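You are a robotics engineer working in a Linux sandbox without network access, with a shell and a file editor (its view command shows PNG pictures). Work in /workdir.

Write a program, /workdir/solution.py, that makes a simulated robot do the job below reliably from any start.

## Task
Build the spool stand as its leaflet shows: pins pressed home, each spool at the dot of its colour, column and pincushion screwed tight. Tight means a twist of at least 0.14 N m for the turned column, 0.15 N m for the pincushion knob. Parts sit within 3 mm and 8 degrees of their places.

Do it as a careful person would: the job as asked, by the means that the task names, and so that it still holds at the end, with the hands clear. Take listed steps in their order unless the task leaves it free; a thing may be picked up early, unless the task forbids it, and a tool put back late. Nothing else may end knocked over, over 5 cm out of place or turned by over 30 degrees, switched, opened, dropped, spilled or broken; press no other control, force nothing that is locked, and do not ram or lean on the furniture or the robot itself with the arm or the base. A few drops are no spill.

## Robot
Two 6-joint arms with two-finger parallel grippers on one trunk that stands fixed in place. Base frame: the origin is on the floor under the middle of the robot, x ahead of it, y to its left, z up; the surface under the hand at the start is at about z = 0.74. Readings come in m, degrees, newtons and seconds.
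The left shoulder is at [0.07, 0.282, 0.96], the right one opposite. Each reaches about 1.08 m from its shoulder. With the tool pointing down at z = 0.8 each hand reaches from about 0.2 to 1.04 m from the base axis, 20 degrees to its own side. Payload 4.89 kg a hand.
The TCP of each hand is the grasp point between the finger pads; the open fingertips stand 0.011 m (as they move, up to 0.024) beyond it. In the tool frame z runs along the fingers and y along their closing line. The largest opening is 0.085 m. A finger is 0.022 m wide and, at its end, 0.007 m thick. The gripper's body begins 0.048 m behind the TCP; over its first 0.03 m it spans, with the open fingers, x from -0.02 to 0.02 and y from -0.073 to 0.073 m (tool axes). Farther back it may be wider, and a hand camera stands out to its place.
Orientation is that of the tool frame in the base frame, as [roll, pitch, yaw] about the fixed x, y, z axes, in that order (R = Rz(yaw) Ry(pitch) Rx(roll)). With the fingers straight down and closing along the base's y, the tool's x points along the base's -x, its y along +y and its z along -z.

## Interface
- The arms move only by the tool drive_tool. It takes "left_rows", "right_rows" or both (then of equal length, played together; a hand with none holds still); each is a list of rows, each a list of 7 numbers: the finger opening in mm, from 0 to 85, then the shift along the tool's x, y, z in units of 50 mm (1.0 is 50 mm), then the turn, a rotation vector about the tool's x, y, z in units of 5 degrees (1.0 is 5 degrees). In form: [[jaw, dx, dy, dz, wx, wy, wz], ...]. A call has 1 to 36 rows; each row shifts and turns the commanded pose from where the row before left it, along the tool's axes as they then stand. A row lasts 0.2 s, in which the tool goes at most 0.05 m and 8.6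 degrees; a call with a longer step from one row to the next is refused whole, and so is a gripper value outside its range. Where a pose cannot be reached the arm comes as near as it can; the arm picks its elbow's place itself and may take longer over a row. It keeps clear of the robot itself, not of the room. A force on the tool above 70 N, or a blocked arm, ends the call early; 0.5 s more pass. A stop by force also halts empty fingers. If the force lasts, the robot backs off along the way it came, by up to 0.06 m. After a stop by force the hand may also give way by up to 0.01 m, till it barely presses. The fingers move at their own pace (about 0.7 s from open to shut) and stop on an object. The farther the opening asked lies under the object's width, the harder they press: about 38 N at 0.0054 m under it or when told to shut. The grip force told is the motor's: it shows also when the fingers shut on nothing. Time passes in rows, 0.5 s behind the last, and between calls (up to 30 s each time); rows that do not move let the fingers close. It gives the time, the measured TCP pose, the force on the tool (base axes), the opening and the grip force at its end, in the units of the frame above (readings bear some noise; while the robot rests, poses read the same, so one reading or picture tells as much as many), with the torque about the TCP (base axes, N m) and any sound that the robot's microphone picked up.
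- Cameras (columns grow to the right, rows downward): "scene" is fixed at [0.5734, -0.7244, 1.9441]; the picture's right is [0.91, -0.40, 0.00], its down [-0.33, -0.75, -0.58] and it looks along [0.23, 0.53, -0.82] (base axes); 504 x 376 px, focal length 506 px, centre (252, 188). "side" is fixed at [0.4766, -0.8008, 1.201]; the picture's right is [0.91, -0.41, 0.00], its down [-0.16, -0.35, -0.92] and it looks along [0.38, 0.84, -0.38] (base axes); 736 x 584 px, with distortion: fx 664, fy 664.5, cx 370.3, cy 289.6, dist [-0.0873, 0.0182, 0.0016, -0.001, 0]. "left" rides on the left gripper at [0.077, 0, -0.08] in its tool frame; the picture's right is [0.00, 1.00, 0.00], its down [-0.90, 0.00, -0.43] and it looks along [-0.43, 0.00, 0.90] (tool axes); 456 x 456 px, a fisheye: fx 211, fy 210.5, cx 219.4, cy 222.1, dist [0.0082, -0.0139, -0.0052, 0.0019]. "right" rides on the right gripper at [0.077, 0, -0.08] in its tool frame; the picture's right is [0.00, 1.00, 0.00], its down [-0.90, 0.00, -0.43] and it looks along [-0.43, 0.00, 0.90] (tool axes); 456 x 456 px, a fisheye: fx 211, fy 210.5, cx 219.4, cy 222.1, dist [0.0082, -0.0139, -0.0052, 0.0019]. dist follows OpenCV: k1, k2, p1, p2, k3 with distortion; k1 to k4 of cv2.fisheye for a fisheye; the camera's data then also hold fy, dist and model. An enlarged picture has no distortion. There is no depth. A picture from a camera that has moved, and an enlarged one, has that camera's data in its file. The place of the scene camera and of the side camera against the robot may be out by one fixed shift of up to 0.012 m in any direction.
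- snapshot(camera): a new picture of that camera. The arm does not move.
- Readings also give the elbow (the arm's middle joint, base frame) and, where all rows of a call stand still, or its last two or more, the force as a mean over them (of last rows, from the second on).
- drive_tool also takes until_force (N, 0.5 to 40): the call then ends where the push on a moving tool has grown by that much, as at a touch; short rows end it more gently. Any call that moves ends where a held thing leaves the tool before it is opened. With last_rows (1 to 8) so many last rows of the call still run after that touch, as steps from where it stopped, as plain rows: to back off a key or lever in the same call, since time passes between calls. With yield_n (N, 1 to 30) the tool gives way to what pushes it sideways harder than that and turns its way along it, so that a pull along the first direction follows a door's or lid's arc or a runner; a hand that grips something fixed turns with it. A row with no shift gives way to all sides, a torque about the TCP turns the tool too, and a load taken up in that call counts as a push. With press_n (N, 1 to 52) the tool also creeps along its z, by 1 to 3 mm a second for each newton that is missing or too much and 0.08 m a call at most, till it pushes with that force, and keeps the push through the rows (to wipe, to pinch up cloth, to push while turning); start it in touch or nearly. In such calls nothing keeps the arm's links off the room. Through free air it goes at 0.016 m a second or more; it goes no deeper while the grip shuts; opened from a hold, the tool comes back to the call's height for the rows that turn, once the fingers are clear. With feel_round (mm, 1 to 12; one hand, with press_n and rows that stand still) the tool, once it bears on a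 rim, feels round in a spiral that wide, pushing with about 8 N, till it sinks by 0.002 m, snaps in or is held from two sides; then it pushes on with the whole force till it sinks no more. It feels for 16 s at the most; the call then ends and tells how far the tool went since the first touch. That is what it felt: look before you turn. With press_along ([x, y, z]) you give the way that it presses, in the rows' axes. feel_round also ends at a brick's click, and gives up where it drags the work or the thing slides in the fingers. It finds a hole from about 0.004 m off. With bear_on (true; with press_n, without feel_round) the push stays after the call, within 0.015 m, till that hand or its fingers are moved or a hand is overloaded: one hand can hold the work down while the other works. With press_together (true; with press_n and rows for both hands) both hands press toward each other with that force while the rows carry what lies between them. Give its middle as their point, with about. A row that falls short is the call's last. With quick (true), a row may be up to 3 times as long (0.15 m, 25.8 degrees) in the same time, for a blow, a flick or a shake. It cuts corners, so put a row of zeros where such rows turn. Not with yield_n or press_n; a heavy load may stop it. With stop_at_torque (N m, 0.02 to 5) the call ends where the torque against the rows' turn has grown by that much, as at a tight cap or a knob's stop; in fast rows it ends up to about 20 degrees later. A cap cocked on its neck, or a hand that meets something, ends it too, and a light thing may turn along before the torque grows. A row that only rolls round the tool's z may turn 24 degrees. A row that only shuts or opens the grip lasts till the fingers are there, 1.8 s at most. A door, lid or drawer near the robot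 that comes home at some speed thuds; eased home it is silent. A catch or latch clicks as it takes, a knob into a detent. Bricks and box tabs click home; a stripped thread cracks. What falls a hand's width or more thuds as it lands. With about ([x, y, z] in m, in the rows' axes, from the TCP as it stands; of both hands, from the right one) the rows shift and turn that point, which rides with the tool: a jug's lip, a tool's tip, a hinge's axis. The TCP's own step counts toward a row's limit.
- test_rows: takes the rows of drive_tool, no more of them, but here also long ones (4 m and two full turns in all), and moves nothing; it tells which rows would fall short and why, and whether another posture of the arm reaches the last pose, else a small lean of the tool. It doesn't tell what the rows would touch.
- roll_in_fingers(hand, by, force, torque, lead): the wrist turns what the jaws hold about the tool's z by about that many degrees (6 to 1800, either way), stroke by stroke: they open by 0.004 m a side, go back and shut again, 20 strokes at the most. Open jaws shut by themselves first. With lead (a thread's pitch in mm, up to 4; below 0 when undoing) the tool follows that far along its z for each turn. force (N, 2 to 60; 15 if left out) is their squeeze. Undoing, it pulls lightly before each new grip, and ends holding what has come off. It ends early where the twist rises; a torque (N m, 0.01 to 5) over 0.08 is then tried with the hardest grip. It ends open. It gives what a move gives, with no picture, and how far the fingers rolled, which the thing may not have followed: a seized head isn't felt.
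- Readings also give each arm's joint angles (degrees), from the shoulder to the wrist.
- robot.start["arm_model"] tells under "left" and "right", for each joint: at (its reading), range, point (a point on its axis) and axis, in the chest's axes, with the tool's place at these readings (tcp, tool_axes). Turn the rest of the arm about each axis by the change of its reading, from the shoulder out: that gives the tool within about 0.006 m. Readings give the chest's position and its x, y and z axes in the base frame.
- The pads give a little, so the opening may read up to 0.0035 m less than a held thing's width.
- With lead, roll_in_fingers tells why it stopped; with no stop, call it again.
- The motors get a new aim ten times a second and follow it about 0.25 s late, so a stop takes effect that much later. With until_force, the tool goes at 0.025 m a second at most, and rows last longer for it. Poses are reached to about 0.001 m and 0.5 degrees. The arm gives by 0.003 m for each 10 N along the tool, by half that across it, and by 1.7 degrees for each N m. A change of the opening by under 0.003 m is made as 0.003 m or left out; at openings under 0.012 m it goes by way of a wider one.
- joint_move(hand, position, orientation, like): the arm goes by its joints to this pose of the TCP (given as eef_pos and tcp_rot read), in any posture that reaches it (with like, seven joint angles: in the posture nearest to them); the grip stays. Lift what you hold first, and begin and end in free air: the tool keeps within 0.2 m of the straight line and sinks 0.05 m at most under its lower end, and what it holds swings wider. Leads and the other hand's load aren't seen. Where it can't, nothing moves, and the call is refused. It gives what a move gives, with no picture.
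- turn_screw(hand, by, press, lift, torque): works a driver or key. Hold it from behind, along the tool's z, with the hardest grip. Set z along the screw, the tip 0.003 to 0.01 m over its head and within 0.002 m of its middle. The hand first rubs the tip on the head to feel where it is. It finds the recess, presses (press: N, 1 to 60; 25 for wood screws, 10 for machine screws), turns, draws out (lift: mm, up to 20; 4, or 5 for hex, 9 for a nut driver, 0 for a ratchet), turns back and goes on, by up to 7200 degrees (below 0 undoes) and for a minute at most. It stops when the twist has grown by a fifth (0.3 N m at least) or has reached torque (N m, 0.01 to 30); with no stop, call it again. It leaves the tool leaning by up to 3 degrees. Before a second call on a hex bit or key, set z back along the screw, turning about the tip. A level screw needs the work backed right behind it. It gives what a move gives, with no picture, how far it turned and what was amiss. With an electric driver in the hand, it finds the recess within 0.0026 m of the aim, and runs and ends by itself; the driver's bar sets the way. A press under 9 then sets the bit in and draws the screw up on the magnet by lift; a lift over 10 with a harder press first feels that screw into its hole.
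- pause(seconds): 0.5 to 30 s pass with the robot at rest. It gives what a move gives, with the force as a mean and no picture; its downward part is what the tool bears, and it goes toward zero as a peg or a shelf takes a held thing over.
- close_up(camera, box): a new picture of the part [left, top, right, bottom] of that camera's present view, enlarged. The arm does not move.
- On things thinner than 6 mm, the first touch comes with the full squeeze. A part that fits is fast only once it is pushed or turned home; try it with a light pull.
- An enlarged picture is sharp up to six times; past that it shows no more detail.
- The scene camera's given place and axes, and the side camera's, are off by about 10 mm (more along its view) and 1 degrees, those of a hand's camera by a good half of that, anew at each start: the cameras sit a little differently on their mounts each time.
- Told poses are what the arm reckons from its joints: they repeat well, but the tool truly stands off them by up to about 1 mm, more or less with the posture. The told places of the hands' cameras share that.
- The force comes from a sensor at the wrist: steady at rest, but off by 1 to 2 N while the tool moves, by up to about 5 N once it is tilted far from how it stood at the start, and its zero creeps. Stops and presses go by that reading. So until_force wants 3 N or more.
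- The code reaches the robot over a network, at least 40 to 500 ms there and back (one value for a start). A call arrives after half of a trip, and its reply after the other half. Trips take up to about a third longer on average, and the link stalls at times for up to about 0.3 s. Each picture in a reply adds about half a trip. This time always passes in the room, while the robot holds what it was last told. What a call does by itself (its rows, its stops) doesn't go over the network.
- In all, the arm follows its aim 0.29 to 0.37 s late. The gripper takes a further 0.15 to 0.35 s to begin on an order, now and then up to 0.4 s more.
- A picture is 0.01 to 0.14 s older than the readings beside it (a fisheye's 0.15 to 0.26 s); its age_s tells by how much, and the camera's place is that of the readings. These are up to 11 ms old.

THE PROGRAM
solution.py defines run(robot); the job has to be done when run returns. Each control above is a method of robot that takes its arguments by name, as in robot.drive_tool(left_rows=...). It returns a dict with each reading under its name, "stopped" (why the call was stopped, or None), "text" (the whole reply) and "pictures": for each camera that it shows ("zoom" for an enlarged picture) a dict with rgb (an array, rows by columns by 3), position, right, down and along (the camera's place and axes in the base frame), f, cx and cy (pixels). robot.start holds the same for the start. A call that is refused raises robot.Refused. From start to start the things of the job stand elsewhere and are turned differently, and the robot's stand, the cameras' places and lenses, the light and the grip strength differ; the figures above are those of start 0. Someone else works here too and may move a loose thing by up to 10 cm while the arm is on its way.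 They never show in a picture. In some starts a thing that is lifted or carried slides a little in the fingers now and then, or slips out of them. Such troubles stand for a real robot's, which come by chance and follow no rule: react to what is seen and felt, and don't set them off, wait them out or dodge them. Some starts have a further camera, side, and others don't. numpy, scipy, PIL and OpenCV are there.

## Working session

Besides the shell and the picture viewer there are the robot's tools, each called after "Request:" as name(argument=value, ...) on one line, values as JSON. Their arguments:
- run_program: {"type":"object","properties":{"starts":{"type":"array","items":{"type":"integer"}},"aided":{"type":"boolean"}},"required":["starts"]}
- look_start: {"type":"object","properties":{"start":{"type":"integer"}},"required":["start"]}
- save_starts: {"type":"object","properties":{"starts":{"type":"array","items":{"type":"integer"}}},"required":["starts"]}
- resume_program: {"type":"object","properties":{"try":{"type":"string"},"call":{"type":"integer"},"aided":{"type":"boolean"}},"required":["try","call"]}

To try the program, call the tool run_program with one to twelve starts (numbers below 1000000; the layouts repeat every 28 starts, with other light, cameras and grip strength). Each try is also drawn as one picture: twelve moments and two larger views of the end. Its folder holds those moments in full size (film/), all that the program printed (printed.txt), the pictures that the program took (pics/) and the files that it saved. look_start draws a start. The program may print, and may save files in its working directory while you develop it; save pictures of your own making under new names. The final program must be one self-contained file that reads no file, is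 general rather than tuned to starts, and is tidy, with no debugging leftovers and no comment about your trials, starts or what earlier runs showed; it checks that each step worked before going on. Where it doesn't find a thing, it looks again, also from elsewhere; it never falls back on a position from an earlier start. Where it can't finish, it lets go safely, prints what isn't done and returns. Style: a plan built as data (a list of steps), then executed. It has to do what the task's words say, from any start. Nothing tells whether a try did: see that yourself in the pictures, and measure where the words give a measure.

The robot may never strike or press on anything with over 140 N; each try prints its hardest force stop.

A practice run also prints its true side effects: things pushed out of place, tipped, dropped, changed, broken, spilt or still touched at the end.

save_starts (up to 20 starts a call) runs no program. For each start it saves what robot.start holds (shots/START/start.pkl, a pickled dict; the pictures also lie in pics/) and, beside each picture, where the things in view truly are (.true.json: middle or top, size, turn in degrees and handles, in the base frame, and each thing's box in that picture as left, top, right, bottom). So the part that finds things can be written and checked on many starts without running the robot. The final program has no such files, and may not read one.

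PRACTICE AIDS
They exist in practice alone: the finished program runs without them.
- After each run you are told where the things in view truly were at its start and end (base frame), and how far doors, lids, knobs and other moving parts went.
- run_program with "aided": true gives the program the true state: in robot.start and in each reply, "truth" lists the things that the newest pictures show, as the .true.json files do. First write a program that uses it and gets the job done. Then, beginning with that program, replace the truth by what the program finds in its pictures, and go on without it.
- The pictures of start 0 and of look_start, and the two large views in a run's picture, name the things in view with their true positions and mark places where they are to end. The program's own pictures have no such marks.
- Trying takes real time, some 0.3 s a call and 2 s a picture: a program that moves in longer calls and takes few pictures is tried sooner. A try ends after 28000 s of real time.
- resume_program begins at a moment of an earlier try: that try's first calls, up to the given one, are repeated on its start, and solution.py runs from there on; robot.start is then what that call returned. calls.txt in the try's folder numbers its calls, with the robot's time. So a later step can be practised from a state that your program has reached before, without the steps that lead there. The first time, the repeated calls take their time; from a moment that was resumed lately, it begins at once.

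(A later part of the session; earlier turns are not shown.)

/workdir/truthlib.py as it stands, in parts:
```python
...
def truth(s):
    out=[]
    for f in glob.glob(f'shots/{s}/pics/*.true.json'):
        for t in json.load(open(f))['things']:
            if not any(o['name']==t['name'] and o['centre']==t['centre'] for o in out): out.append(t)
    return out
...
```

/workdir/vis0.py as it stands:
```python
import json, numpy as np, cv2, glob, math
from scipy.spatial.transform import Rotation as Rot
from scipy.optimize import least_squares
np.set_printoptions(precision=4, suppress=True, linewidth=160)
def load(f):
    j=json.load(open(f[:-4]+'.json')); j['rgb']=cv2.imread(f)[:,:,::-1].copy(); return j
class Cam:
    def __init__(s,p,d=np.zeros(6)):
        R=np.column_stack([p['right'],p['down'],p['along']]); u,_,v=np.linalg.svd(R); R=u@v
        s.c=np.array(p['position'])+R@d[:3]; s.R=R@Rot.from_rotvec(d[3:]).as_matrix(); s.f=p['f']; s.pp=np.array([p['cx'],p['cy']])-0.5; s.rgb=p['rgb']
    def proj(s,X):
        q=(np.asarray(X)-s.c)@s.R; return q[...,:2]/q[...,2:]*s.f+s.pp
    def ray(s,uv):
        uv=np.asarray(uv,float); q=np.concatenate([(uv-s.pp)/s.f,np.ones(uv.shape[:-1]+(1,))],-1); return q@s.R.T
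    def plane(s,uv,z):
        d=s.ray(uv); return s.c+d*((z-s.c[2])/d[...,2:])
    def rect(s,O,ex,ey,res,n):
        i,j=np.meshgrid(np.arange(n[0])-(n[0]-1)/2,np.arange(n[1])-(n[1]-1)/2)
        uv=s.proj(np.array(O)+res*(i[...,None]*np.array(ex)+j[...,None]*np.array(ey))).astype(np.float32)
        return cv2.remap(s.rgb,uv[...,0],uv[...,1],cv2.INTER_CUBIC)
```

```bash
cd /workdir; cat exp.py; cat dev.py; cat t_det.py; cat t_col.py; cat truthlib.py; cat mont.py
```

```text
import pickle
def run(robot):
    hands=[Hand(robot,'left',1),Hand(robot,'right',-1)]
    out=[]
    for h in hands:
        s=h.side
        h.travel(h.camera_at((0.38,0.26*s,1.22),math.pi,-25*DEG),np.zeros((0,3)))
        for x,r,ys in ((0.62,0.16,(0.45,0.22,-0.01)),(0.84,0.17,(0.45,0.22,-0.01)),(1.05,0.18,(0.45,0.22,-0.01))):
            for y in ys:
                v=h.look(np.array([x,y*s,TABLE+0.02]),r*0.85)
                out.append((h.name,h.tool,h.gap,v.told,v.f,v.centre,v.rgb))
    pickle.dump((out,robot.start.get('truth'),[h.mount for h in hands]),open('survey.pkl','wb'))
    print([round(o[4]) for o in out])
import pickle, glob, sys, time, types, json, importlib, os
import numpy as np, cv2, math
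from mont import mont
np.set_printoptions(precision=4, suppress=True, linewidth=170)
def module(parts=('p1_geometry','p2_vision','p3_hand')):
    src=''.join(open(f'src/{p}.py').read() for p in parts)
    m=types.ModuleType('S'); sys.modules['S']=m; exec(compile(src,'all.py','exec'),m.__dict__); open('all.py','w').write(src); return m
def surveys(S):
    for f in sorted(glob.glob('runs/*/survey.pkl')):
        out,truth,mounts=pickle.load(open(f,'rb'))
        hands={n:types.SimpleNamespace(name=n,height_error=0.0,lens_error=np.eye(4)) for n in('left','right')}
        tiles={'left':[],'right':[]}
        for name,tool,gap,told,f_,centre,rgb in out:
            h=hands[name]; h.tool=tool; h.gap=gap
            tiles[name].append((h,dict(rgb=rgb,f=f_,cx=centre[0]+.5,cy=centre[1]+.5,position=told[:3,3],right=told[:3,0],down=told[:3,1],along=told[:3,2])))
        s=int(f.split('/')[1].split('start')[1])
        yield s,tiles
from t_col import *
lens=pickle.load(open('tmp/lens.pkl','rb'))
def table_colour(v):
    g=np.stack(np.meshgrid(np.linspace(.58,1.0,30),np.linspace(-.4,.4,30),[.74]),-1).reshape(-1,3); g=g[v.within(g)]
    return np.median(v.smooth[tuple(v.project(g).astype(int).T[::-1])],0)
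def views_of(s,t,cal=True):
    vs=[S.View(S.stitched([x[1] for x in t[n]]),t[n][0][0]) for n in t]
    for v in vs:
        v.hand.table_colour=table_colour(v)
        if cal: v.hand.lens_error=lens[s,v.hand.name]
    return vs
if __name__=='__main__':
  want=[int(a) for a in sys.argv[1:]]; ims=[]
  for s,t in surveys(S):
    if want and s not in want: continue
    vs=views_of(s,t,False); tt=true_things(s); known=[]; line=''
    for name,shape in [('leaflet',S.LEAFLET),('base',S.BASE),('rack',S.RACK),('column',S.COLUMN),('deck',S.DECK)]+list(S.SPOOLS.items())+[('knob',S.KNOB),('bobbin',S.BOBBIN),('bobbin',S.BOBBIN),('thimble',S.THIMBLE)]:
        th=S.Thing(name,shape); t0=time.time(); cell=0.1 if shape.extent<0.05 else 0.15
        spots=[(x,y) for x in np.arange(0.6,1.26,cell) for y in np.arange(-0.6,0.61,cell)]
        sc,P=S.search(vs,th,known,spots,cell)
        if P is None: line+=f'{name} NONE; '; continue
        th.pose=P; known.append(th)
        c=[(np.linalg.norm(S.carry(P,shape.middle)-S.carry(Q,shape.middle))*1000,np.degrees(S.wrapped(S.heading(P[:,0])-S.heading(Q[:,0]))) if name in('base','deck','rack') else 0) for n,_,Q in tt if n==name]
        line+=f'{name[:4]} {sc:.2f} '+(f'{min(c)[0]:.0f}mm '+(f'{min(c)[1]:.0f}d ' if min(c)[1] else '') if c else '')+'; '
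        if name=='rack':
            for k in range(-2,3): p=S.Thing('pin',S.PIN); p.pose=P@S.shift(0,.04*k,.006); known.append(p)
    sc,P=S.search(vs,th,known,spots,cell); line+=f'false thimble {sc:.2f}'
    print(s,line,flush=True)
    for v in vs: ims.append(overlay(v,[(k.name,k.shape,k.pose) for k in known])[::-1,::-1][:600,250:1250].copy())
  mont(ims[:6],'tmp/a.png',2)
from dev import *
import truthlib
S=module(); MM=S.MM; DEG=S.DEG
def true_things(s):
    out=[]; pins=[]
    for t in truthlib.truth(s%28):
        n=t['name']; c=np.array(t['centre']); yaw=t['yaw']*DEG
        P=S.shift(c[0],c[1],0.74)
        if 'base' in n: out.append(('base',S.BASE,P@S.turn(z=yaw-math.pi/2)))
        elif 'deck' in n: out.append(('deck',S.DECK,P@S.turn(z=yaw-math.pi/2)))
        elif 'quilting' in n: out.append((n.split()[0],S.SPOOLS[n.split()[0]],P))
        elif 'thimble' in n: out.append(('thimble',S.THIMBLE,P))
        elif 'bobbin' in n: out.append(('bobbin',S.BOBBIN,P))
        elif 'knob' in n: out.append(('knob',S.KNOB,P))
        elif 'column' in n: out.append(('column',S.COLUMN,P if t['tilt']<45 else S.shift(c[0],c[1],0.7556)@S.turn(z=yaw)@S.turn(y=math.pi/2)@S.shift(z=-0.076)))
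        elif 'pin' in n: pins.append(c); py=yaw
    pins=sorted(pins,key=lambda c:-c[1]); R=S.shift(pins[2][0],pins[2][1],0.74)@S.turn(z=py)
    out.append(('rack',S.RACK,R))
    for k in range(-2,3): out.append(('pin',S.PIN,R@S.shift(0,0.04*k,0.006)))
    return out
def overlay(v,things,k=1):
    im=cv2.resize(v.rgb.astype(np.uint8)[:,:,::-1],None,fx=k,fy=k,interpolation=cv2.INTER_CUBIC)
    allb=[b for n,sh,P in things for b in S.bodies_of(sh.solids,P)]
    for n,sh,P in things:
        p,_=v.outline(S.bodies_of(sh.solids,P)); p=p[v.unhidden(p,allb+v.fingers)]
        for q in v.project(p):
            x,y=np.round((q+.5)*k-.5).astype(int)
            if 0<=y<im.shape[0] and 0<=x<im.shape[1]: im[y,x]=(255,255,0)
    return im
def calibrate_on_truth(v,things):
    b=[x for n,sh,P in things if n not in('rack',) for x in S.bodies_of(sh.solids,P)]
    for reach in (20,10,5):
        D,q=S.refine(v,b,[],v.pose,np.array([4*MM]*3+[.5*DEG]*3),reach)
        v.hand.lens_error=S.inverse(v.told)@S.inverse(D)@v.pose
    return q
if __name__=='__main__':
    stats={}; ims=[]; lens={}
    for s,t in surveys(S):
        things=true_things(s)
        for n in t:
            v=S.View(S.stitched([x[1] for x in t[n]]),t[n][0][0]); t0=time.time()
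            q=calibrate_on_truth(v,things); lens[s,n]=v.hand.lens_error
            g=S.carry(S.shift(),np.stack(np.meshgrid(np.linspace(.58,1.0,30),np.linspace(-.4,.4,30),[.74]),-1).reshape(-1,3)); g=g[v.within(g)]
            table=np.median(v.smooth[tuple(v.project(g).astype(int).T[::-1])],0)
            print(s,n,round(q,2),v.hand.lens_error[:3,3]*1000,table,round(time.time()-t0,1))
            allb=[b for _,sh,P in things for b in S.bodies_of(sh.solids,P)]
            for name,sh,P in things:
                for c,p in v.painted(sh,P).items():
                    p=p[v.within(p)&v.unhidden(p,allb)]
                    if len(p)<4: continue
                    rel=v.smooth[tuple(v.project(p).round().astype(int).T[::-1])]/table
                    f=np.c_[rel[:,0]/rel.sum(1),rel[:,2]/rel.sum(1),np.log(rel.mean(1))]
                    stats.setdefault((c,name if name not in S.SPOOLS else 'spool'),[]).append((np.median(f,0),np.percentile(f,84,0)-np.percentile(f,16,0)))
            if s==101: ims.append(overlay(v,things,2)[::-1,::-1][:900,700:2500].copy())
    for k,a in sorted(stats.items()):
        m=np.array([x[0] for x in a]); w=np.array([x[1] for x in a])/2
        print(k,len(a),np.median(m,0).round(3),'between',m.std(0).round(3),'within',np.median(w,0).round(3))
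    pickle.dump(lens,open('tmp/lens.pkl','wb'))
    mont(ims,'tmp/a.png',1)
import json, glob, pickle, numpy as np
def truth(s):
    out=[]
    for f in glob.glob(f'shots/{s}/pics/*.true.json'):
        for t in json.load(open(f))['things']:
            if not any(o['name']==t['name'] and o['centre']==t['centre'] for o in out): out.append(t)
    return out
def start(s): return pickle.load(open(f'shots/{s}/start.pkl','rb'))
import sys, cv2, numpy as np
def mont(files, out, cols=3, w=None, labels=None):
    ims=[cv2.imread(f) if isinstance(f,str) else f for f in files]
    ims=[i if i is not None else np.zeros((50,50,3),np.uint8) for i in ims]
    if w: ims=[cv2.resize(i,(w,int(i.shape[0]*w/i.shape[1])),interpolation=cv2.INTER_AREA if i.shape[1]>w else cv2.INTER_CUBIC) for i in ims]
    H=max(i.shape[0] for i in ims); W=max(i.shape[1] for i in ims)
    rows=(len(ims)+cols-1)//cols
    M=np.zeros((rows*H,cols*W,3),np.uint8)
    for k,i in enumerate(ims):
        r,c=divmod(k,cols); M[r*H:r*H+i.shape[0],c*W:c*W+i.shape[1]]=i
        if labels: cv2.putText(M,str(labels[k]),(c*W+4,r*H+16),cv2.FONT_HERSHEY_SIMPLEX,0.55,(0,255,255),1,cv2.LINE_AA)
    cv2.imwrite(out,M)
if __name__=='__main__':
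    out=sys.argv[1]; cols=int(sys.argv[2]); w=int(sys.argv[3]) or None
    fs=sys.argv[4:]
    mont(fs,out,cols,w,[f.split('/')[-1][:-4] for f in fs])
```

```bash
cd /workdir; python -c "
import json
print(json.dumps(json.load(open('shots/0/pics/000_scene.true.json')))[:3500])
"; ls start0/pics; cat runs/005_start7/calls.txt | cut -c1-200 | head -80
```

```text
{"time_s": 0.0, "things": [{"name": "spool stand base", "centre": [0.893, 0.123, 0.758], "size": [0.168, 0.168, 0.037], "yaw": -1.0, "tilt": 0, "foot_top_z": [0.74, 0.777], "box": [212, 152, 270, 202]}, {"name": "red quilting spool", "centre": [0.961, -0.248, 0.765], "size": [0.032, 0.032, 0.05], "yaw": -79.0, "tilt": 0, "foot_top_z": [0.74, 0.79], "box": [314, 260, 328, 280]}, {"name": "yellow quilting spool", "centre": [0.796, -0.033, 0.765], "size": [0.032, 0.032, 0.05], "yaw": -30.0, "tilt": 0, "foot_top_z": [0.74, 0.79], "box": [224, 217, 236, 237]}, {"name": "green quilting spool", "centre": [0.815, -0.36, 0.765], "size": [0.032, 0.032, 0.05], "yaw": 114.0, "tilt": 0, "foot_top_z": [0.74, 0.79], "box": [282, 322, 296, 342]}, {"name": "blue quilting spool", "centre": [1.001, -0.064, 0.765], "size": [0.032, 0.032, 0.05], "yaw": 19.0, "tilt": 0, "foot_top_z": [0.74, 0.79], "box": [296, 200, 309, 220]}, {"name": "pink quilting spool", "centre": [0.872, -0.211, 0.765], "size": [0.032, 0.032, 0.05], "yaw": 103.0, "tilt": 0, "foot_top_z": [0.74, 0.79], "box": [277, 261, 290, 281]}, {"name": "bobbin deck", "centre": [0.999, 0.407, 0.753], "size": [0.116, 0.116, 0.026], "yaw": -83.0, "tilt": 0, "foot_top_z": [0.74, 0.766], "box": [220, 91, 255, 118]}, {"name": "steel thimble", "centre": [0.937, -0.182, 0.751], "size": [0.019, 0.019, 0.023], "yaw": 77.0, "tilt": 0, "foot_top_z": [0.74, 0.763], "box": [297, 251, 304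, 261]}, {"name": "full bobbin", "centre": [0.859, -0.153, 0.746], "size": [0.021, 0.021, 0.012], "yaw": 53.0, "tilt": 0, "foot_top_z": [0.74, 0.752], "box": [266, 253, 273, 262]}, {"name": "full bobbin", "centre": [0.98, -0.334, 0.746], "size": [0.021, 0.021, 0.012], "yaw": 164.0, "tilt": 0, "foot_top_z": [0.74, 0.752], "box": [339, 295, 347, 304]}, {"name": "turned column", "centre": [0.898, 0.296, 0.756], "size": [0.032, 0.032, 0.152], "yaw": 153.0, "tilt": 90, "foot_top_z": [0.74, 0.772], "box": [198, 123, 246, 143]}, {"name": "pincushion knob", "centre": [0.744, 0.068, 0.759], "size": [0.048, 0.048, 0.038], "yaw": -40.0, "tilt": 0, "foot_top_z": [0.74, 0.777], "box": [191, 199, 208, 216]}, {"name": "brass spool pin", "centre": [0.773, 0.422, 0.781], "size": [0.006, 0.006, 0.07], "yaw": 178.0, "tilt": 0, "foot_top_z": [0.746, 0.816]}, {"name": "brass spool pin", "centre": [0.772, 0.382, 0.781], "size": [0.006, 0.006, 0.07], "yaw": 178.0, "tilt": 0, "foot_top_z": [0.746, 0.816]}, {"name": "brass spool pin", "centre": [0.77, 0.342, 0.781], "size": [0.006, 0.006, 0.07], "yaw": 178.0, "tilt": 0, "foot_top_z": [0.746, 0.816]}, {"name": "brass spool pin", "centre": [0.768, 0.302, 0.781], "size": [0.006, 0.006, 0.07], "yaw": 178.0, "tilt": 0, "foot_top_z": [0.746, 0.816]}]}
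000_left.json
000_left.png
000_right.json
000_right.png
000_scene.json
000_scene.png
000_side.json
000_side.png
1 2.5 s drive_tool
2 6.1 s drive_tool
3 7.5 s pause
4 7.8 s close_up
5 11.1 s drive_tool
6 12.4 s pause
7 12.8 s close_up
8 17.0 s drive_tool
9 18.3 s pause
10 18.7 s close_up
11 22.0 s drive_tool
12 23.3 s pause
13 23.6 s close_up
14 26.9 s drive_tool
15 28.3 s pause
16 28.7 s close_up
17 31.9 s drive_tool
18 33.3 s pause
19 33.6 s close_up
20 35.5 s drive_tool
21 36.9 s pause
22 37.2 s close_up
23 40.2 s drive_tool
24 41.5 s pause
25 41.8 s close_up
26 44.4 s drive_tool
27 45.7 s pause
28 46.0 s close_up
29 47.6 s drive_tool
30 50.1 s drive_tool
31 51.5 s pause
32 51.8 s close_up
33 53.7 s drive_tool
34 55.0 s pause
35 55.3 s close_up
36 59.2 s drive_tool
37 60.5 s pause
38 60.9 s close_up
39 62.4 s drive_tool
40 65.8 s drive_tool
41 67.2 s pause
42 67.5 s close_up
43 69.5 s drive_tool
44 70.9 s pause
45 71.3 s close_up
46 75.2 s drive_tool
47 76.6 s pause
48 77.0 s close_up
49 78.4 s drive_tool
50 81.8 s drive_tool
51 83.1 s pause
52 83.4 s close_up
53 85.3 s drive_tool
54 86.7 s pause
55 87.0 s close_up
56 90.9 s drive_tool
57 92.2 s pause
58 92.5 s close_up
59 96.1 s drive_tool
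60 100.5 s drive_tool
61 101.8 s pause
62 102.2 s close_up
63 106.3 s drive_tool
64 107.7 s pause
65 108.0 s close_up
66 110.3 s drive_tool
67 111.7 s pause
68 112.0 s close_up
69 115.2 s drive_tool
70 116.5 s pause
71 116.8 s close_up
72 120.1 s drive_tool
73 121.5 s pause
74 121.9 s close_up
75 125.1 s drive_tool
76 126.5 s pause
77 126.8 s close_up
78 130.1 s drive_tool
79 131.4 s pause
80 131.7 s close_up
```

View /workdir/start0/pics/000_side.png

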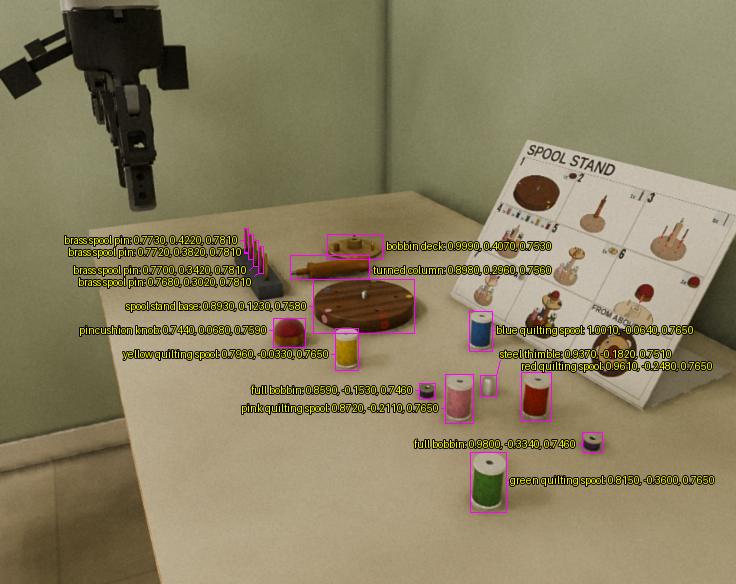

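```bash
cd /workdir; python -c "
import truthlib
for s in range(28):
    t=truthlib.truth(s); L=''
    for x in t:
        n=x['name'].split(); n=n[0][:3] if 'quilting' in n else n[-1][:4]
        if n=='pin' and 'pin' in L.replace('pinc','').replace('pink',''): continue
        L+=f\"{n}({x['centre'][0]:.2f},{x['centre'][1]:.2f}\"+(f\",{x['yaw']:.0f}\" if n in('base','deck','colu') else '')+') '
    print(s,L)
"; ls runs/005_start7 runs/004_start0; ls tmp | head -50; ls pics | head
```

```text
0 base(0.89,0.12,-1) red(0.96,-0.25) yel(0.80,-0.03) gre(0.81,-0.36) blu(1.00,-0.06) pin(0.87,-0.21) deck(1.00,0.41,-83) thim(0.94,-0.18) bobb(0.86,-0.15) bobb(0.98,-0.33) colu(0.90,0.30,153) knob(0.74,0.07) 
1 base(0.84,-0.06,175) red(0.99,-0.33) yel(0.65,-0.23) gre(0.85,-0.32) blu(0.86,-0.27) pin(0.73,-0.37) deck(0.90,0.35,37) thim(1.01,-0.20) bobb(0.66,-0.12) bobb(0.85,-0.42) colu(1.03,0.04,82) knob(0.84,-0.50) 
2 base(0.76,0.02,22) red(0.91,-0.18) yel(0.77,-0.17) gre(0.80,-0.33) blu(0.84,-0.20) pin(0.74,-0.26) deck(0.99,0.30,-9) thim(0.85,-0.26) bobb(0.92,-0.35) bobb(0.67,-0.22) colu(0.93,0.15,-161) knob(0.92,-0.09) 
3 base(0.86,-0.13,-85) red(0.88,-0.37) yel(0.69,-0.12) gre(0.57,-0.28) blu(0.85,-0.28) pin(0.73,-0.28) deck(0.90,0.32,-122) thim(0.93,-0.44) bobb(1.07,-0.42) bobb(1.00,-0.29) colu(0.98,0.10,77) knob(0.79,0.06) 
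4 base(0.68,-0.04,-26) red(0.78,-0.41) yel(0.66,-0.22) gre(0.76,-0.51) blu(0.75,-0.21) pin(0.69,-0.36) deck(1.01,0.34,-127) thim(0.82,-0.12) bobb(0.80,-0.26) bobb(0.85,0.00) colu(0.94,0.06,-122) knob(0.91,-0.08) 
5 base(0.74,0.01,-77) red(0.73,-0.20) yel(0.75,-0.14) gre(0.64,-0.32) blu(0.89,-0.18) pin(0.83,-0.29) deck(1.00,0.17,169) thim(0.82,-0.41) bobb(0.99,-0.26) bobb(0.87,-0.39) colu(0.90,-0.06,-102) knob(0.90,-0.31) 
6 base(0.88,-0.01,-104) red(0.89,-0.31) yel(0.71,0.02) gre(0.71,-0.36) blu(0.72,-0.14) pin(0.74,-0.23) deck(0.87,0.33,-154) thim(0.66,-0.17) bobb(0.81,-0.40) bobb(0.67,-0.26) colu(1.03,0.20,-166) knob(0.90,-0.17) 
7 base(0.71,0.00,57) red(0.86,-0.29) yel(0.79,-0.20) gre(0.83,-0.36) blu(0.93,-0.20) pin(0.66,-0.17) deck(0.97,0.33,10) thim(0.79,-0.27) bobb(0.60,-0.19) bobb(0.61,-0.31) colu(0.91,0.20,24) knob(0.95,-0.02) 
8 base(0.63,0.06,-111) red(0.82,-0.31) yel(0.85,-0.12) gre(0.82,-0.40) blu(0.79,-0.19) pin(0.70,-0.26) deck(0.88,0.40,68) thim(0.82,0.03) bobb(0.91,-0.34) bobb(0.76,-0.25) colu(0.94,0.07,114) knob(0.69,-0.39) 
9 base(0.74,0.09,131) red(0.97,-0.15) yel(0.73,-0.07) gre(0.81,-0.21) blu(0.87,-0.10) pin(0.68,-0.15) deck(0.96,0.37,17) thim(0.85,-0.34) bobb(0.94,-0.02) bobb(0.65,-0.07) colu(0.98,0.17,-127) knob(0.63,-0.27) 
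10 base(0.75,-0.01,94) red(0.96,-0.40) yel(0.89,-0.03) gre(0.82,-0.48) blu(0.79,-0.18) pin(0.77,-0.33) deck(0.91,0.34,21) thim(0.98,-0.04) bobb(1.05,-0.11) bobb(0.70,-0.40) colu(0.96,0.13,-1) knob(1.03,-0.18) 
11 base(0.89,0.06,66) red(0.79,-0.21) yel(0.74,0.06) gre(0.67,-0.28) blu(0.85,-0.09) pin(0.65,-0.09) deck(1.01,0.38,98) thim(0.99,-0.34) bobb(0.86,-0.29) bobb(0.65,0.12) colu(1.00,0.26,155) knob(0.95,-0.28) 
12 base(0.88,0.13,12) red(0.86,-0.15) yel(0.66,0.01) gre(0.57,-0.10) blu(0.93,-0.07) pin(0.87,-0.01) deck(1.03,0.41,161) thim(0.73,0.01) bobb(0.90,-0.18) bobb(0.79,-0.11) colu(0.86,0.32,-140) knob(0.79,-0.02) 
13 base(0.86,0.01,-2) red(0.85,-0.29) yel(0.79,-0.14) gre(0.65,-0.38) blu(0.90,-0.12) pin(0.85,-0.21) deck(0.83,0.37,40) thim(0.67,-0.15) bobb(0.92,-0.30) bobb(0.90,-0.18) colu(0.88,0.21,-175) knob(0.67,0.02) 
14 base(0.75,0.05,-162) red(0.86,-0.24) yel(0.92,-0.05) gre(0.72,-0.29) blu(0.76,-0.11) pin(0.84,-0.14) deck(0.85,0.43,74) thim(0.91,-0.18) bobb(1.01,-0.10) bobb(0.90,-0.41) colu(0.96,0.26,-120) knob(0.86,0.20) 
15 base(0.74,0.10,-127) red(0.94,-0.19) yel(0.76,-0.09) gre(0.90,-0.26) blu(0.97,0.02) pin(0.83,-0.07) deck(0.97,0.35,-98) thim(0.76,-0.34) bobb(0.99,0.12) bobb(0.97,-0.24) colu(0.96,0.23,58) knob(0.69,-0.07) 
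16 base(0.85,0.04,-90) red(0.79,-0.27) yel(0.78,-0.14) gre(0.73,-0.33) blu(0.95,-0.17) pin(0.65,-0.14) deck(1.09,0.24,153) thim(0.86,-0.27) bobb(0.98,-0.28) bobb(0.83,-0.34) colu(0.89,0.20,170) knob(0.87,-0.09) 
17 base(0.77,0.01,158) red(0.85,-0.23) yel(0.71,-0.21) gre(0.86,-0.43) blu(0.94,-0.08) pin(0.79,-0.17) deck(0.88,0.33,-95) thim(0.77,-0.30) bobb(0.96,-0.14) bobb(0.87,-0.14) colu(1.02,0.22,18) knob(0.93,-0.26) 
18 base(0.70,0.06,111) red(0.93,-0.25) yel(0.82,-0.10) gre(0.80,-0.39) blu(0.98,-0.08) pin(0.69,-0.20) deck(1.00,0.37,-125) thim(0.88,-0.12) bobb(0.87,0.01) bobb(0.77,-0.27) colu(0.96,0.20,16) knob(0.91,-0.40) 
19 base(0.66,0.16,-68) red(0.90,-0.23) yel(0.70,-0.01) gre(0.79,-0.24) blu(0.79,-0.04) pin(0.66,-0.09) deck(0.91,0.47,-112) thim(0.89,-0.30) bobb(0.95,0.08) bobb(0.85,-0.20) colu(0.93,0.19,-67) knob(1.03,-0.32) 
20 base(0.81,0.18,8) red(0.75,-0.07) yel(0.88,-0.01) gre(0.81,-0.19) blu(0.74,0.04) pin(0.92,-0.15) deck(1.02,0.36,-115) thim(0.86,-0.21) bobb(0.86,-0.07) bobb(0.95,0.04) colu(0.87,0.31,176) knob(0.67,-0.15) 
21 base(0.85,0.03,-85) red(0.69,-0.20) yel(0.69,0.00) gre(0.73,-0.33) blu(0.89,-0.16) pin(0.83,-0.22) deck(0.90,0.34,-114) thim(0.63,0.04) bobb(0.82,-0.14) bobb(0.75,-0.12) colu(0.85,0.17,0) knob(0.99,0.13) 
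22 base(0.80,0.05,-1) red(0.94,-0.32) yel(0.75,-0.12) gre(0.82,-0.24) blu(0.86,-0.09) pin(0.70,-0.19) deck(0.94,0.33,97) thim(0.78,-0.17) bobb(1.02,-0.25) bobb(0.90,-0.24) colu(1.02,0.18,-50) knob(0.96,0.02) 
23 base(0.88,0.05,-69) red(0.94,-0.23) yel(0.71,0.02) gre(0.74,-0.33) blu(0.90,-0.16) pin(0.99,-0.10) deck(1.11,0.35,180) thim(0.72,-0.10) bobb(0.82,-0.42) bobb(0.72,-0.15) colu(1.09,0.16,-37) knob(0.84,-0.28) 
24 base(0.72,0.00,34) red(0.92,-0.34) yel(0.88,-0.11) gre(0.87,-0.38) blu(0.82,-0.17) pin(0.78,-0.30) deck(0.97,0.34,-161) thim(0.93,0.04) bobb(0.62,-0.30) bobb(0.64,-0.19) colu(0.92,0.17,121) knob(1.06,-0.42) 
25 base(0.74,-0.01,137) red(0.74,-0.31) yel(0.71,-0.18) gre(0.80,-0.46) blu(0.79,-0.18) pin(0.81,-0.25) deck(0.89,0.34,4) thim(0.83,-0.33) bobb(0.99,-0.40) bobb(0.98,-0.09) colu(0.97,0.18,3) knob(0.89,-0.44) 
26 base(0.88,0.02,-134) red(0.85,-0.26) yel(0.72,-0.18) gre(0.72,-0.33) blu(0.87,-0.13) pin(0.75,-0.24) deck(0.78,0.37,-100) thim(0.66,-0.10) bobb(0.94,-0.18) bobb(0.68,-0.42) colu(0.86,0.20,-132) knob(0.99,-0.35) 
27 base(0.76,0.05,-5) red(0.95,-0.17) yel(0.80,-0.12) gre(0.72,-0.28) blu(0.94,-0.23) pin(0.80,-0.26) deck(1.05,0.15,176) thim(0.85,-0.12) bobb(0.98,0.02) bobb(0.88,-0.26) colu(0.93,0.16,-32) knob(0.92,-0.33) 
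runs/004_start0:
calls.txt
film
film.png
pics
printed.txt
solution.py

runs/005_start7:
calls.txt
film
film.png
pics
printed.txt
solution.py
a.png
b.png
cal7.pkl
lens.pkl
o1
o2
```

```bash
cd /workdir; cat lib0.py | head -150; cat t_rim.py; cat runs/004_start0/printed.txt | cut -c1-220 | head -80
```

```text
import time, math, pickle
import numpy as np, cv2
from scipy.spatial.transform import Rotation as Rot
np.set_printoptions(precision=4, suppress=True, linewidth=160)
def pose(r,h):
    return np.array(r[h+'_eef_pos'],float), Rot.from_euler('xyz',r[h+'_tcp_rot'],degrees=True).as_matrix()
def down(yaw,tilt=0,tdir=0):
    """tool x at heading yaw (deg); z leaning by tilt toward heading tdir"""
    a=math.radians(yaw); x=np.array([math.cos(a),math.sin(a),0]); z=np.array([0,0,-1.]); R=np.column_stack([x,np.cross(z,x),z])
    t=math.radians(tdir); ax=np.array([math.sin(t),-math.cos(t),0])
    return Rot.from_rotvec(ax*math.radians(tilt)).as_matrix()@R
class B:
    def __init__(s,robot):
        s.robot=robot; s.r=robot.start; s.jaw={h:min(85,robot.start[h+'_finger_gap']*1000) for h in('left','right')}
    def call(s,name,**k):
        t=time.time(); r=getattr(s.robot,name)(**k)
        if 'left_eef_pos' in r: s.r=r
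        s.dt=time.time()-t
        return r
    def rows(s,h,p,R,jaw,step=0.04,turn=8,p0=None,R0=None):
        if p0 is None: p0,R0=pose(s.r,h)
        rv=Rot.from_matrix(R0.T@R).as_rotvec(); d=np.array(p)-p0
        n=max(1,int(math.ceil(max(np.linalg.norm(d)/step,np.degrees(np.linalg.norm(rv))/turn))))
        out=[]; Rc=R0
        for i in range(n):
            out.append([float(jaw),*(Rc.T@d/n/0.05),*(np.degrees(rv)/n/5)])
            Rc=Rc@Rot.from_rotvec(rv/n).as_matrix()
        return [[float(v) for v in r] for r in out]
    def move(s,h,p,R=None,jaw=None,step=0.04,turn=8,**k):
        if R is None: R=pose(s.r,h)[1]
        if jaw is not None: s.jaw[h]=jaw
        rows=s.rows(h,p,R,s.jaw[h],step,turn)
        for i in range(0,len(rows),36):
            r=s.call('drive_tool',**{h+'_rows':rows[i:i+36]},**k)
            if r['stopped']: break
        q,Q=pose(s.r,h)
        print('move',h,np.round(p,4),'err mm',np.round((q-p)*1000,1),'deg %.2f'%np.degrees(Rot.from_matrix(Q.T@R).magnitude()),'F',r[h+'_ft_force'],'T',r[h+'_ft_torque'],'gap',r[h+'_finger_gap'],r['stopped'],'t',r['t'],'dt %.1f'%s.dt,list(r.get('pictures',{})))
        return r
    def grip(s,h,jaw):
        s.jaw[h]=jaw
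        r=s.call('drive_tool',**{h+'_rows':[[jaw,0,0,0,0,0,0]]})
        print('grip',h,jaw,'gap',r[h+'_finger_gap'],'gf',r[h+'_grip_force'],'F',r[h+'_ft_force'],r['stopped'],'t',r['t'])
        return r
CAM_P=np.array([0.077,0,-0.0796]); CAM_A=np.array([-0.43,0,0.9028])
def zoom(b,h,X,size):
    p,R=pose(b.r,h); c=p+R@CAM_P
    al=R@CAM_A; ri=R[:,1]; dn=np.cross(al,ri)
    d=np.array(X)-c; u,v,w=d@ri,d@dn,d@al
    half=size/2/w; pts=[]
    for du,dv in((-1,0),(1,0),(0,-1),(0,1)):
        a,bb=u/w+du*half,v/w+dv*half; r=math.hypot(a,bb)+1e-9; th=math.atan(r)
        pts.append((219.4+211*th*a/r,222.1+210.5*th*bb/r))
    box=[pts[0][0],pts[2][1],pts[1][0],pts[3][1]]
    return b.call('close_up',camera=h,box=[int(round(min(456,max(0,v)))) for v in box])
def look(b,h,X,dist,R,size,via=None):
    p=np.array(X)-R@(CAM_P+dist*CAM_A)
    b.move(h,p,R); b.call('pause',seconds=0.5)
    return zoom(b,h,X,size)
def thing(b,n,k=0): return [t for t in b.robot.start['truth'] if n in t['name']][k]
def rep(tag,r,h):
    extra={k:v for k,v in r.items() if not k.startswith(('left_','right_','chest','text','truth','pictures','stopped','t')) and 'allow' not in k}
    print(tag,'t',r['t'],r[h+'_eef_pos'],r[h+'_tcp_rot'],'F',r[h+'_ft_force'],'T',r[h+'_ft_torque'],'gap',r[h+'_finger_gap'],'gf',r[h+'_grip_force'],'stop',r['stopped'],list(extra))
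def tr(b,h,names):
    r=b.call('snapshot',camera=h)
    print('   truth',[(t['name'],t['centre'],t['yaw'],t['tilt']) for t in r['truth'] if any(n in t['name'] for n in names)])
from t_col import *
from vis0 import load
from scipy.spatial.transform import Rotation as Rot
cal=pickle.load(open('tmp/cal7.pkl','rb')); x=cal['x']
def view5(n,h):
    p=load('runs/005_start7/pics/%03d_zoom.png'%n); hand=types.SimpleNamespace(height_error=0,lens_error=S.frame(Rot.from_rotvec(cal[h][3:]).as_matrix(),cal[h][:3]),gap=.085,table_colour=np.array([170,155,125.]))
    hand.tool=S.shift(z=5); return S.View(p,hand)
P=S.shift(x[12],x[13],x[14]-0.0241)@S.turn(z=x[15])
ims=[]
for n in (5,13,24,28):
    v=view5(n,'left')
    # unrolled rim: radial plane profile, rows = height along the wall then radius on top
    eye=v.pose[:3,3]; a0=S.heading(eye-P[:3,3])
    rows=[]
    for z,r,lab in ((0,84,'foot'),(22,84,'top')):
        sp=S.circle(72); pts=S.carry(P,sp*r*MM+S.UP*z*MM); px=v.project(pts); nr=S.unit(v.project(S.carry(P,sp*(r+.1)*MM+S.UP*z*MM))-px)
        tan=S.unit(v.project(S.carry(P@S.turn(z=.001),sp*r*MM+S.UP*z*MM))-px); nn=tan[:,::-1]*[-1,1]; nn*=np.sign((nn*nr).sum(1))[:,None]
        o,c=v.nearest_edges(px,nn,5); ang=np.degrees(S.wrapped(np.arctan2(*(pts-P[:3,3]).T[1::-1])-a0))
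        ok=v.within(pts)
        print(n,lab,'elev',round(np.degrees(np.arctan2(eye[2]-.764,np.hypot(*(eye-P[:3,3])[:2])))),[(round(float(np.median(o[m])*v.pixel_size(P[:3,3])*1000),2),round(float(np.median(c[m])))) if m.any() else None for lo in range(0,180,30) for m in [ok&(abs(ang)>=lo)&(abs(ang)<lo+30)]])
    ims.append(overlay(v,[('base',S.BASE,P)],2))
mont(ims[:2],'tmp/a.png',2)
move left [0.8  0.13 0.92] err mm [-0.4  0.3 -0.8] deg 0.25 F [-0.3, 0.0, -0.3] T [-0.03, -0.05, -0.01] gap 0.0852 None t 2.6 dt 2.9 []
t: 2.6
left_eef_pos: [0.7996, 0.1303, 0.9192]
left_tcp_rot: [179.9, -0.1, 179.8]
left_ft_force: [-0.3, 0.0, -0.3]
left_ft_torque: [-0.03, -0.05, -0.01]
left_finger_gap: 0.0852
left_grip_force: 0.1
left_joint angles: [11.7, 45.6, 0.0, 58.7, 104.1, 90.1, 11.5]
left_elbow: [0.356, 0.352, 1.258]
right_eef_pos: [0.5282, -0.1868, 1.062]
right_tcp_rot: [180.0, 0.0, 179.9]
right_ft_force: [-0.1, -0.2, -0.1]
right_ft_torque: [0.01, 0.0, 0.0]
right_finger_gap: 0.0852
right_grip_force: 0.0
right_joint angles: [11.6, 2.9, 0.0, 98.9, 101.8, 90.0, 11.7]
right_elbow: [0.0801, -0.4089, 1.3841]
left joints allow a turn about the tool's z of: [180.0, -160.0]
chest position: [-0.0001, -0.0, 0.9602]
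chest axes: [[1.0, -0.0001, 0.0], [0.0001, 1.0, 0.0001], [0.0, -0.0001, 1.0]]
taken 2.048563241958618 dict_keys(['stopped', 'text', 'taken', 'truth', 'pictures'])
1.67 times; it has an f, cx and cy of its own 1.007434368133545 dict_keys(['stopped', 'text', '1.67 times; it has an f, cx and cy of its own', 'truth', 'pictures']) {'position': array([0.7227, 0.1304, 0.9986]), 'right': 
3.48 times; it has an f, cx and cy of its own 0.9865133762359619 dict_keys(['stopped', 'text', '3.48 times; it has an f, cx and cy of its own', 'truth', 'pictures']) {'position': array([0.7227, 0.1306, 0.9986]), 'right':
5.68 times; it has an f, cx and cy of its own 0.9256112575531006 dict_keys(['stopped', 'text', '5.68 times; it has an f, cx and cy of its own', 'truth', 'pictures']) {'position': array([0.7227, 0.1306, 0.9987]), 'right':
move left [0.86 0.13 0.9 ] err mm [0.  0.4 0.3] deg 0.10 F [-0.2, 0.8, 0.8] T [-0.11, 0.01, -0.05] gap 0.0852 None t 5.1 dt 2.2 []
move left [0.92 0.   1.  ] err mm [0.7 0.  0.7] deg 0.22 F [0.1, 1.5, 1.2] T [-0.17, 0.11, -0.19] gap 0.0852 None t 7.1 dt 2.1 []
move left [0.6 0.2 0.9] err mm [ 0.4  0.1 -1.2] deg 0.62 F [-0.1, -0.1, -0.1] T [0.03, -0.01, -0.02] gap 0.0852 None t 10.2 dt 3.3 []
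move left [0.6 0.2 0.9] err mm [ 0.6  0.2 -0.7] deg 0.32 F [-0.2, -0.3, 0.0] T [0.02, -0.03, -0.02] gap 0.0852 None t 13.6 dt 3.0 []
{'stopped': None, 'text': 'left hand would fall short: row 1 (row 1: joint 3 at its end (1 is at the shoulder); short by 0.161 m and 0.0 degrees; no clear posture reaches the last pose from here)', 'left hand would fall 
```

```bash
cd /workdir; tail -n +48 runs/007_start20/solution.py; cat runs/007_start20/printed.txt | cut -c1-200 | tail -70; grep -l -r "leaflet" runs/*/printed.txt | head
```

```text
    d=np.array(X)-c; u,v,w=d@ri,d@dn,d@al
    half=size/2/w; pts=[]
    for du,dv in((-1,0),(1,0),(0,-1),(0,1)):
        a,bb=u/w+du*half,v/w+dv*half; r=math.hypot(a,bb)+1e-9; th=math.atan(r)
        pts.append((219.4+211*th*a/r,222.1+210.5*th*bb/r))
    box=[pts[0][0],pts[2][1],pts[1][0],pts[3][1]]
    return b.call('close_up',camera=h,box=[int(round(min(456,max(0,v)))) for v in box])
def look(b,h,X,dist,R,size,via=None):
    p=np.array(X)-R@(CAM_P+dist*CAM_A)
    b.move(h,p,R); b.call('pause',seconds=0.5)
    return zoom(b,h,X,size)
def thing(b,n,k=0): return [t for t in b.robot.start['truth'] if n in t['name']][k]
def rep(tag,r,h):
    extra={k:v for k,v in r.items() if not k.startswith(('left_','right_','chest','text','truth','pictures','stopped','t')) and 'allow' not in k}
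    print(tag,'t',r['t'],r[h+'_eef_pos'],r[h+'_tcp_rot'],'F',r[h+'_ft_force'],'T',r[h+'_ft_torque'],'gap',r[h+'_finger_gap'],'gf',r[h+'_grip_force'],'stop',r['stopped'],list(extra))
def tr(b,h,names):
    r=b.call('snapshot',camera=h)
    print('   truth',[(t['name'],t['centre'],t['yaw'],t['tilt']) for t in r['truth'] if any(n in t['name'] for n in names)])
def run(robot):
    b=B(robot); h='left'
    B0=np.array(thing(b,'base')['centre']); B0[2]=0.764
    C=np.array(thing(b,'column')['centre']); C[2]=0.74
    Z=lambda jaw,dz=0,w=0:[jaw,0,0,dz/50,0,0,w/5]
    b.move(h,C+[0,0,0.21],down(180),jaw=60)
    b.move(h,C+[0,0,0.122],down(180))
    b.grip(h,0)
    b.move(h,C+[0,0,0.18],down(180))
    b.move(h,B0+[0,0,0.122+0.03],down(345),turn=20) if 0 else None
    b.move(h,B0+[0,0,0.122+0.03],down(270))
    b.move(h,B0+[0,0,0.122+0.016],down(345))
    r=b.move(h,B0+[0,0,0.122-0.002],None,step=0.003,until_force=5); rep('touch',r,h)
    done=False
    for k in range(6):
        r=b.call('drive_tool',left_rows=[Z(0)]*3+[Z(0,0,10)]*31,press_n=15,stop_at_torque=0.08); rep('turn %d'%k,r,h)
        tr(b,h,('base','column'))
        if r['stopped']: break
        r=b.call('drive_tool',left_rows=[Z(0,-7)]); rep('unload',r,h)
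        r=b.call('drive_tool',left_rows=[Z(45)]); rep('open',r,h)
        r=b.call('drive_tool',left_rows=[Z(45,0,-310/13)]*13); rep('back',r,h)
        b.grip(h,0)
    for k in range(5):
        r=b.call('drive_tool',left_rows=[Z(0,0,2)]+[Z(0)]*2); rep('more',r,h)
        if r['left_ft_torque'][2]>0.3: break
    tr(b,h,('base','column'))
    r=b.call('drive_tool',left_rows=[Z(0,-7)]); rep('unload',r,h)
    tr(b,h,('base','column'))
    b.grip(h,50)
    b.move(h,B0+[0,0,0.21],None)
    b.move(h,B0+[0,0,0.21],down(180))
    tr(b,h,('base','column'))
    t=[t for t in b.call('snapshot',camera=h)['truth'] if 'base' in t['name']][0]
    for k in (0,):
        P=np.array(thing(b,'spool pin',1)['centre']); P[2]=0.816
        b.move(h,P+[0,0,0.15],down(95),jaw=30)
        b.move(h,P+[0,0,0.04],down(95),jaw=30)
        b.move(h,P+[0,0,0.012],down(95))
        b.grip(h,0)
        b.move(h,P+[0,0,0.06],down(95))
        zoom(b,h,P+[0,0,0.015],0.06)
        a=math.radians(t['yaw']-90+72*3); Hh=np.array([*t['centre'][:2],0.764])+0.054*np.array([math.cos(a),math.sin(a),0]); R=down(math.degrees(a)-30)
        b.move(h,Hh+0.07*np.array([math.cos(a),math.sin(a),0])+[0,0,0.12],R)
        b.move(h,Hh+[0,0,0.082+0.008],R)
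        zoom(b,h,Hh+[0,0,0.03],0.08)
        r=b.move(h,Hh+[0,0,0.06],R,step=0.002,until_force=4); rep('touch',r,h)
        for j in range(14):
            r=b.call('drive_tool',left_rows=[Z(0,2),Z(0),Z(0)]); rep('push',r,h)
            if r['left_ft_force'][2]>40: break
        zoom(b,h,Hh+[0,0,0.03],0.08)
        r=b.call('drive_tool',left_rows=[Z(0,-r['left_ft_force'][2]*0.45)]); rep('unload',r,h)
        b.grip(h,25)
        b.move(h,Hh+[0,0,0.21],R)
        tr(b,h,('base','pin'))
    b.move(h,B0+[0,0,0.21],down(270),jaw=50)
    b.move(h,B0+[0,0,0.122],down(270),jaw=50)
    b.grip(h,0)
    for k in range(14):
        r=b.call('drive_tool',left_rows=[Z(0)]*2+[Z(0,0,2)]*2+[Z(0)]*2,press_n=30); rep('more',r,h)
        if 'sound' in r['text']: print(r['text'][-300:])
    tr(b,h,('base','column'))
    print('\n'*2500)
```

```bash
cd /workdir; cat runs/004_start0/calls.txt | head -40; ls runs/004_start0/pics runs/001_start0/pics; cat ba0.py | head -60
```

```text
1 2.6 s drive_tool
2 2.8 s snapshot
3 3.0 s close_up
4 3.2 s close_up
5 3.4 s close_up
6 5.1 s drive_tool
7 5.2 s snapshot
8 7.1 s drive_tool
9 7.2 s snapshot
10 10.2 s drive_tool
11 10.3 s close_up
12 13.6 s drive_tool
13 13.7 s close_up
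14 13.9 s test_rows
runs/001_start0/pics:
000_left.json
000_left.png
000_right.json
000_right.png
000_scene.json
000_scene.png
000_side.json
000_side.png
001_zoom.json
001_zoom.png
002_zoom.json
002_zoom.png
003_zoom.json
003_zoom.png
004_zoom.json
004_zoom.png
005_zoom.json
005_zoom.png
006_zoom.json
006_zoom.png
007_zoom.json
007_zoom.png
008_zoom.json
008_zoom.png
009_zoom.json
009_zoom.png

runs/004_start0/pics:
000_left.json
000_left.png
000_right.json
000_right.png
000_scene.json
000_scene.png
000_side.json
000_side.png
002_left.json
002_left.png
003_zoom.json
003_zoom.png
004_zoom.json
004_zoom.png
005_zoom.json
005_zoom.png
008_left.json
008_left.png
010_left.json
010_left.png
013_zoom.json
013_zoom.png
015_zoom.json
015_zoom.png
from vis0 import *
import pickle
d='runs/005_start7/pics/'
views={'left':[5,9,13,17,21,24,28,32],'right':[79,83,86,90,94,98,101,105]}
C=np.array([0.711,0.001,0.764])
obs=[]
for h,vs in views.items():
    for v in vs:
        p=load(d+'%03d_zoom.png'%v); c=Cam(p)
        res=0.0002; im=c.rect(C,[1,0,0],[0,1,0],res,(1100,1100))
        hsv=cv2.cvtColor(cv2.GaussianBlur(im,(0,0),1.5),cv2.COLOR_RGB2HSV); H,S,V=[hsv[...,i].astype(int) for i in range(3)]
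        masks=dict(blue=(H>95)&(H<125)&(S>60),green=(H>35)&(H<75)&(S>90)&(V>70),yellow=(H>19)&(H<30)&(S>150)&(V>140),red=((H<9)|(H>175))&(S>205)&(V>110),pink=((H<6)|(H>160))&(S<130)&(S>40)&(V>150),hole=V<45)
        pts={}
        for k,m in masks.items():
            n,lab,st,ce=cv2.connectedComponentsWithStats(m.astype(np.uint8))
            ids=sorted(range(1,n),key=lambda i:-st[i,4]/(st[i,2]*st[i,3])*min(st[i,2],st[i,3])**2)
            if k!='hole' and not ids: print('missing',k)
            if k!='hole': pts[k]=C+np.r_[(ce[ids[0]]-549.5)*res,0]
        # subpixel: radial edges
        out={}
        img=c.rgb.astype(np.float32)
        for k,X in pts.items():
            for it in range(3):
                a=np.linspace(0,2*np.pi,40,endpoint=False); rr=np.linspace(0.0035,0.0075,41)
                P=X+np.stack([np.cos(a)[:,None]*rr,np.sin(a)[:,None]*rr,np.zeros((40,41))],-1)
                uv=c.proj(P).astype(np.float32); pr=cv2.remap(img,uv[...,0],uv[...,1],cv2.INTER_CUBIC)
                g=np.linalg.norm(np.gradient(cv2.GaussianBlur(pr,(7,1),1.5),axis=1),axis=-1); g=np.maximum(g-0.6*g.max(1,keepdims=True),0)
                r=(g*rr).sum(1)/g.sum(1)
                s=least_squares(lambda x:(x[0]*np.cos(a)+x[1]*np.sin(a)+x[2]-r)*1e3,[0,0,0.005],loss='cauchy',f_scale=0.1).x
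                X=X+[s[0],s[1],0]
            out[k]=c.proj(X)
        obs.append((h,p,out)); print(v,round(s[2]*1000,2),end='; ')
cols=['red','yellow','green','blue','pink']
def res(x,pp=False):
    o=[]
    for n,(h,p,out) in enumerate(obs):
        c=Cam(p,x[:6] if h=='left' else x[6:12]); off=x[17:20] if h=='right' else 0
        a=x[15]+np.arange(5)*2*np.pi/5
        X=x[12:15]+off+x[16]*np.stack([np.cos(a),np.sin(a),0*a],1)
        e=c.proj(X)-np.array([out[k] for k in cols]); o.append(e.ravel())
        if pp: print(h,(e.mean(0)*np.linalg.norm(c.c-C)/c.f*1000).round(2),(e-e.mean(0)).std().round(2))
    return np.concatenate(o)
for (h,p,out) in obs[:1]:
    c=Cam(p)
    print({k:np.degrees(np.arctan2(*(c.plane(v,0.764)-C)[1::-1])).round() for k,v in out.items()})
x0=np.r_[np.zeros(12),C,-0.5,0.075,0,0,0]
s=least_squares(res,x0,x_scale=0.001); x=s.x; res(x,True)
print('left',x[:3]*1000,np.degrees(x[3:6]),'right',x[6:9]*1000,np.degrees(x[9:12]),x[12:15],np.degrees(x[15]),x[16],x[17:]*1000)
pickle.dump(dict(left=x[:6],right=x[6:12],x=x),open('tmp/cal7.pkl','wb'))
```

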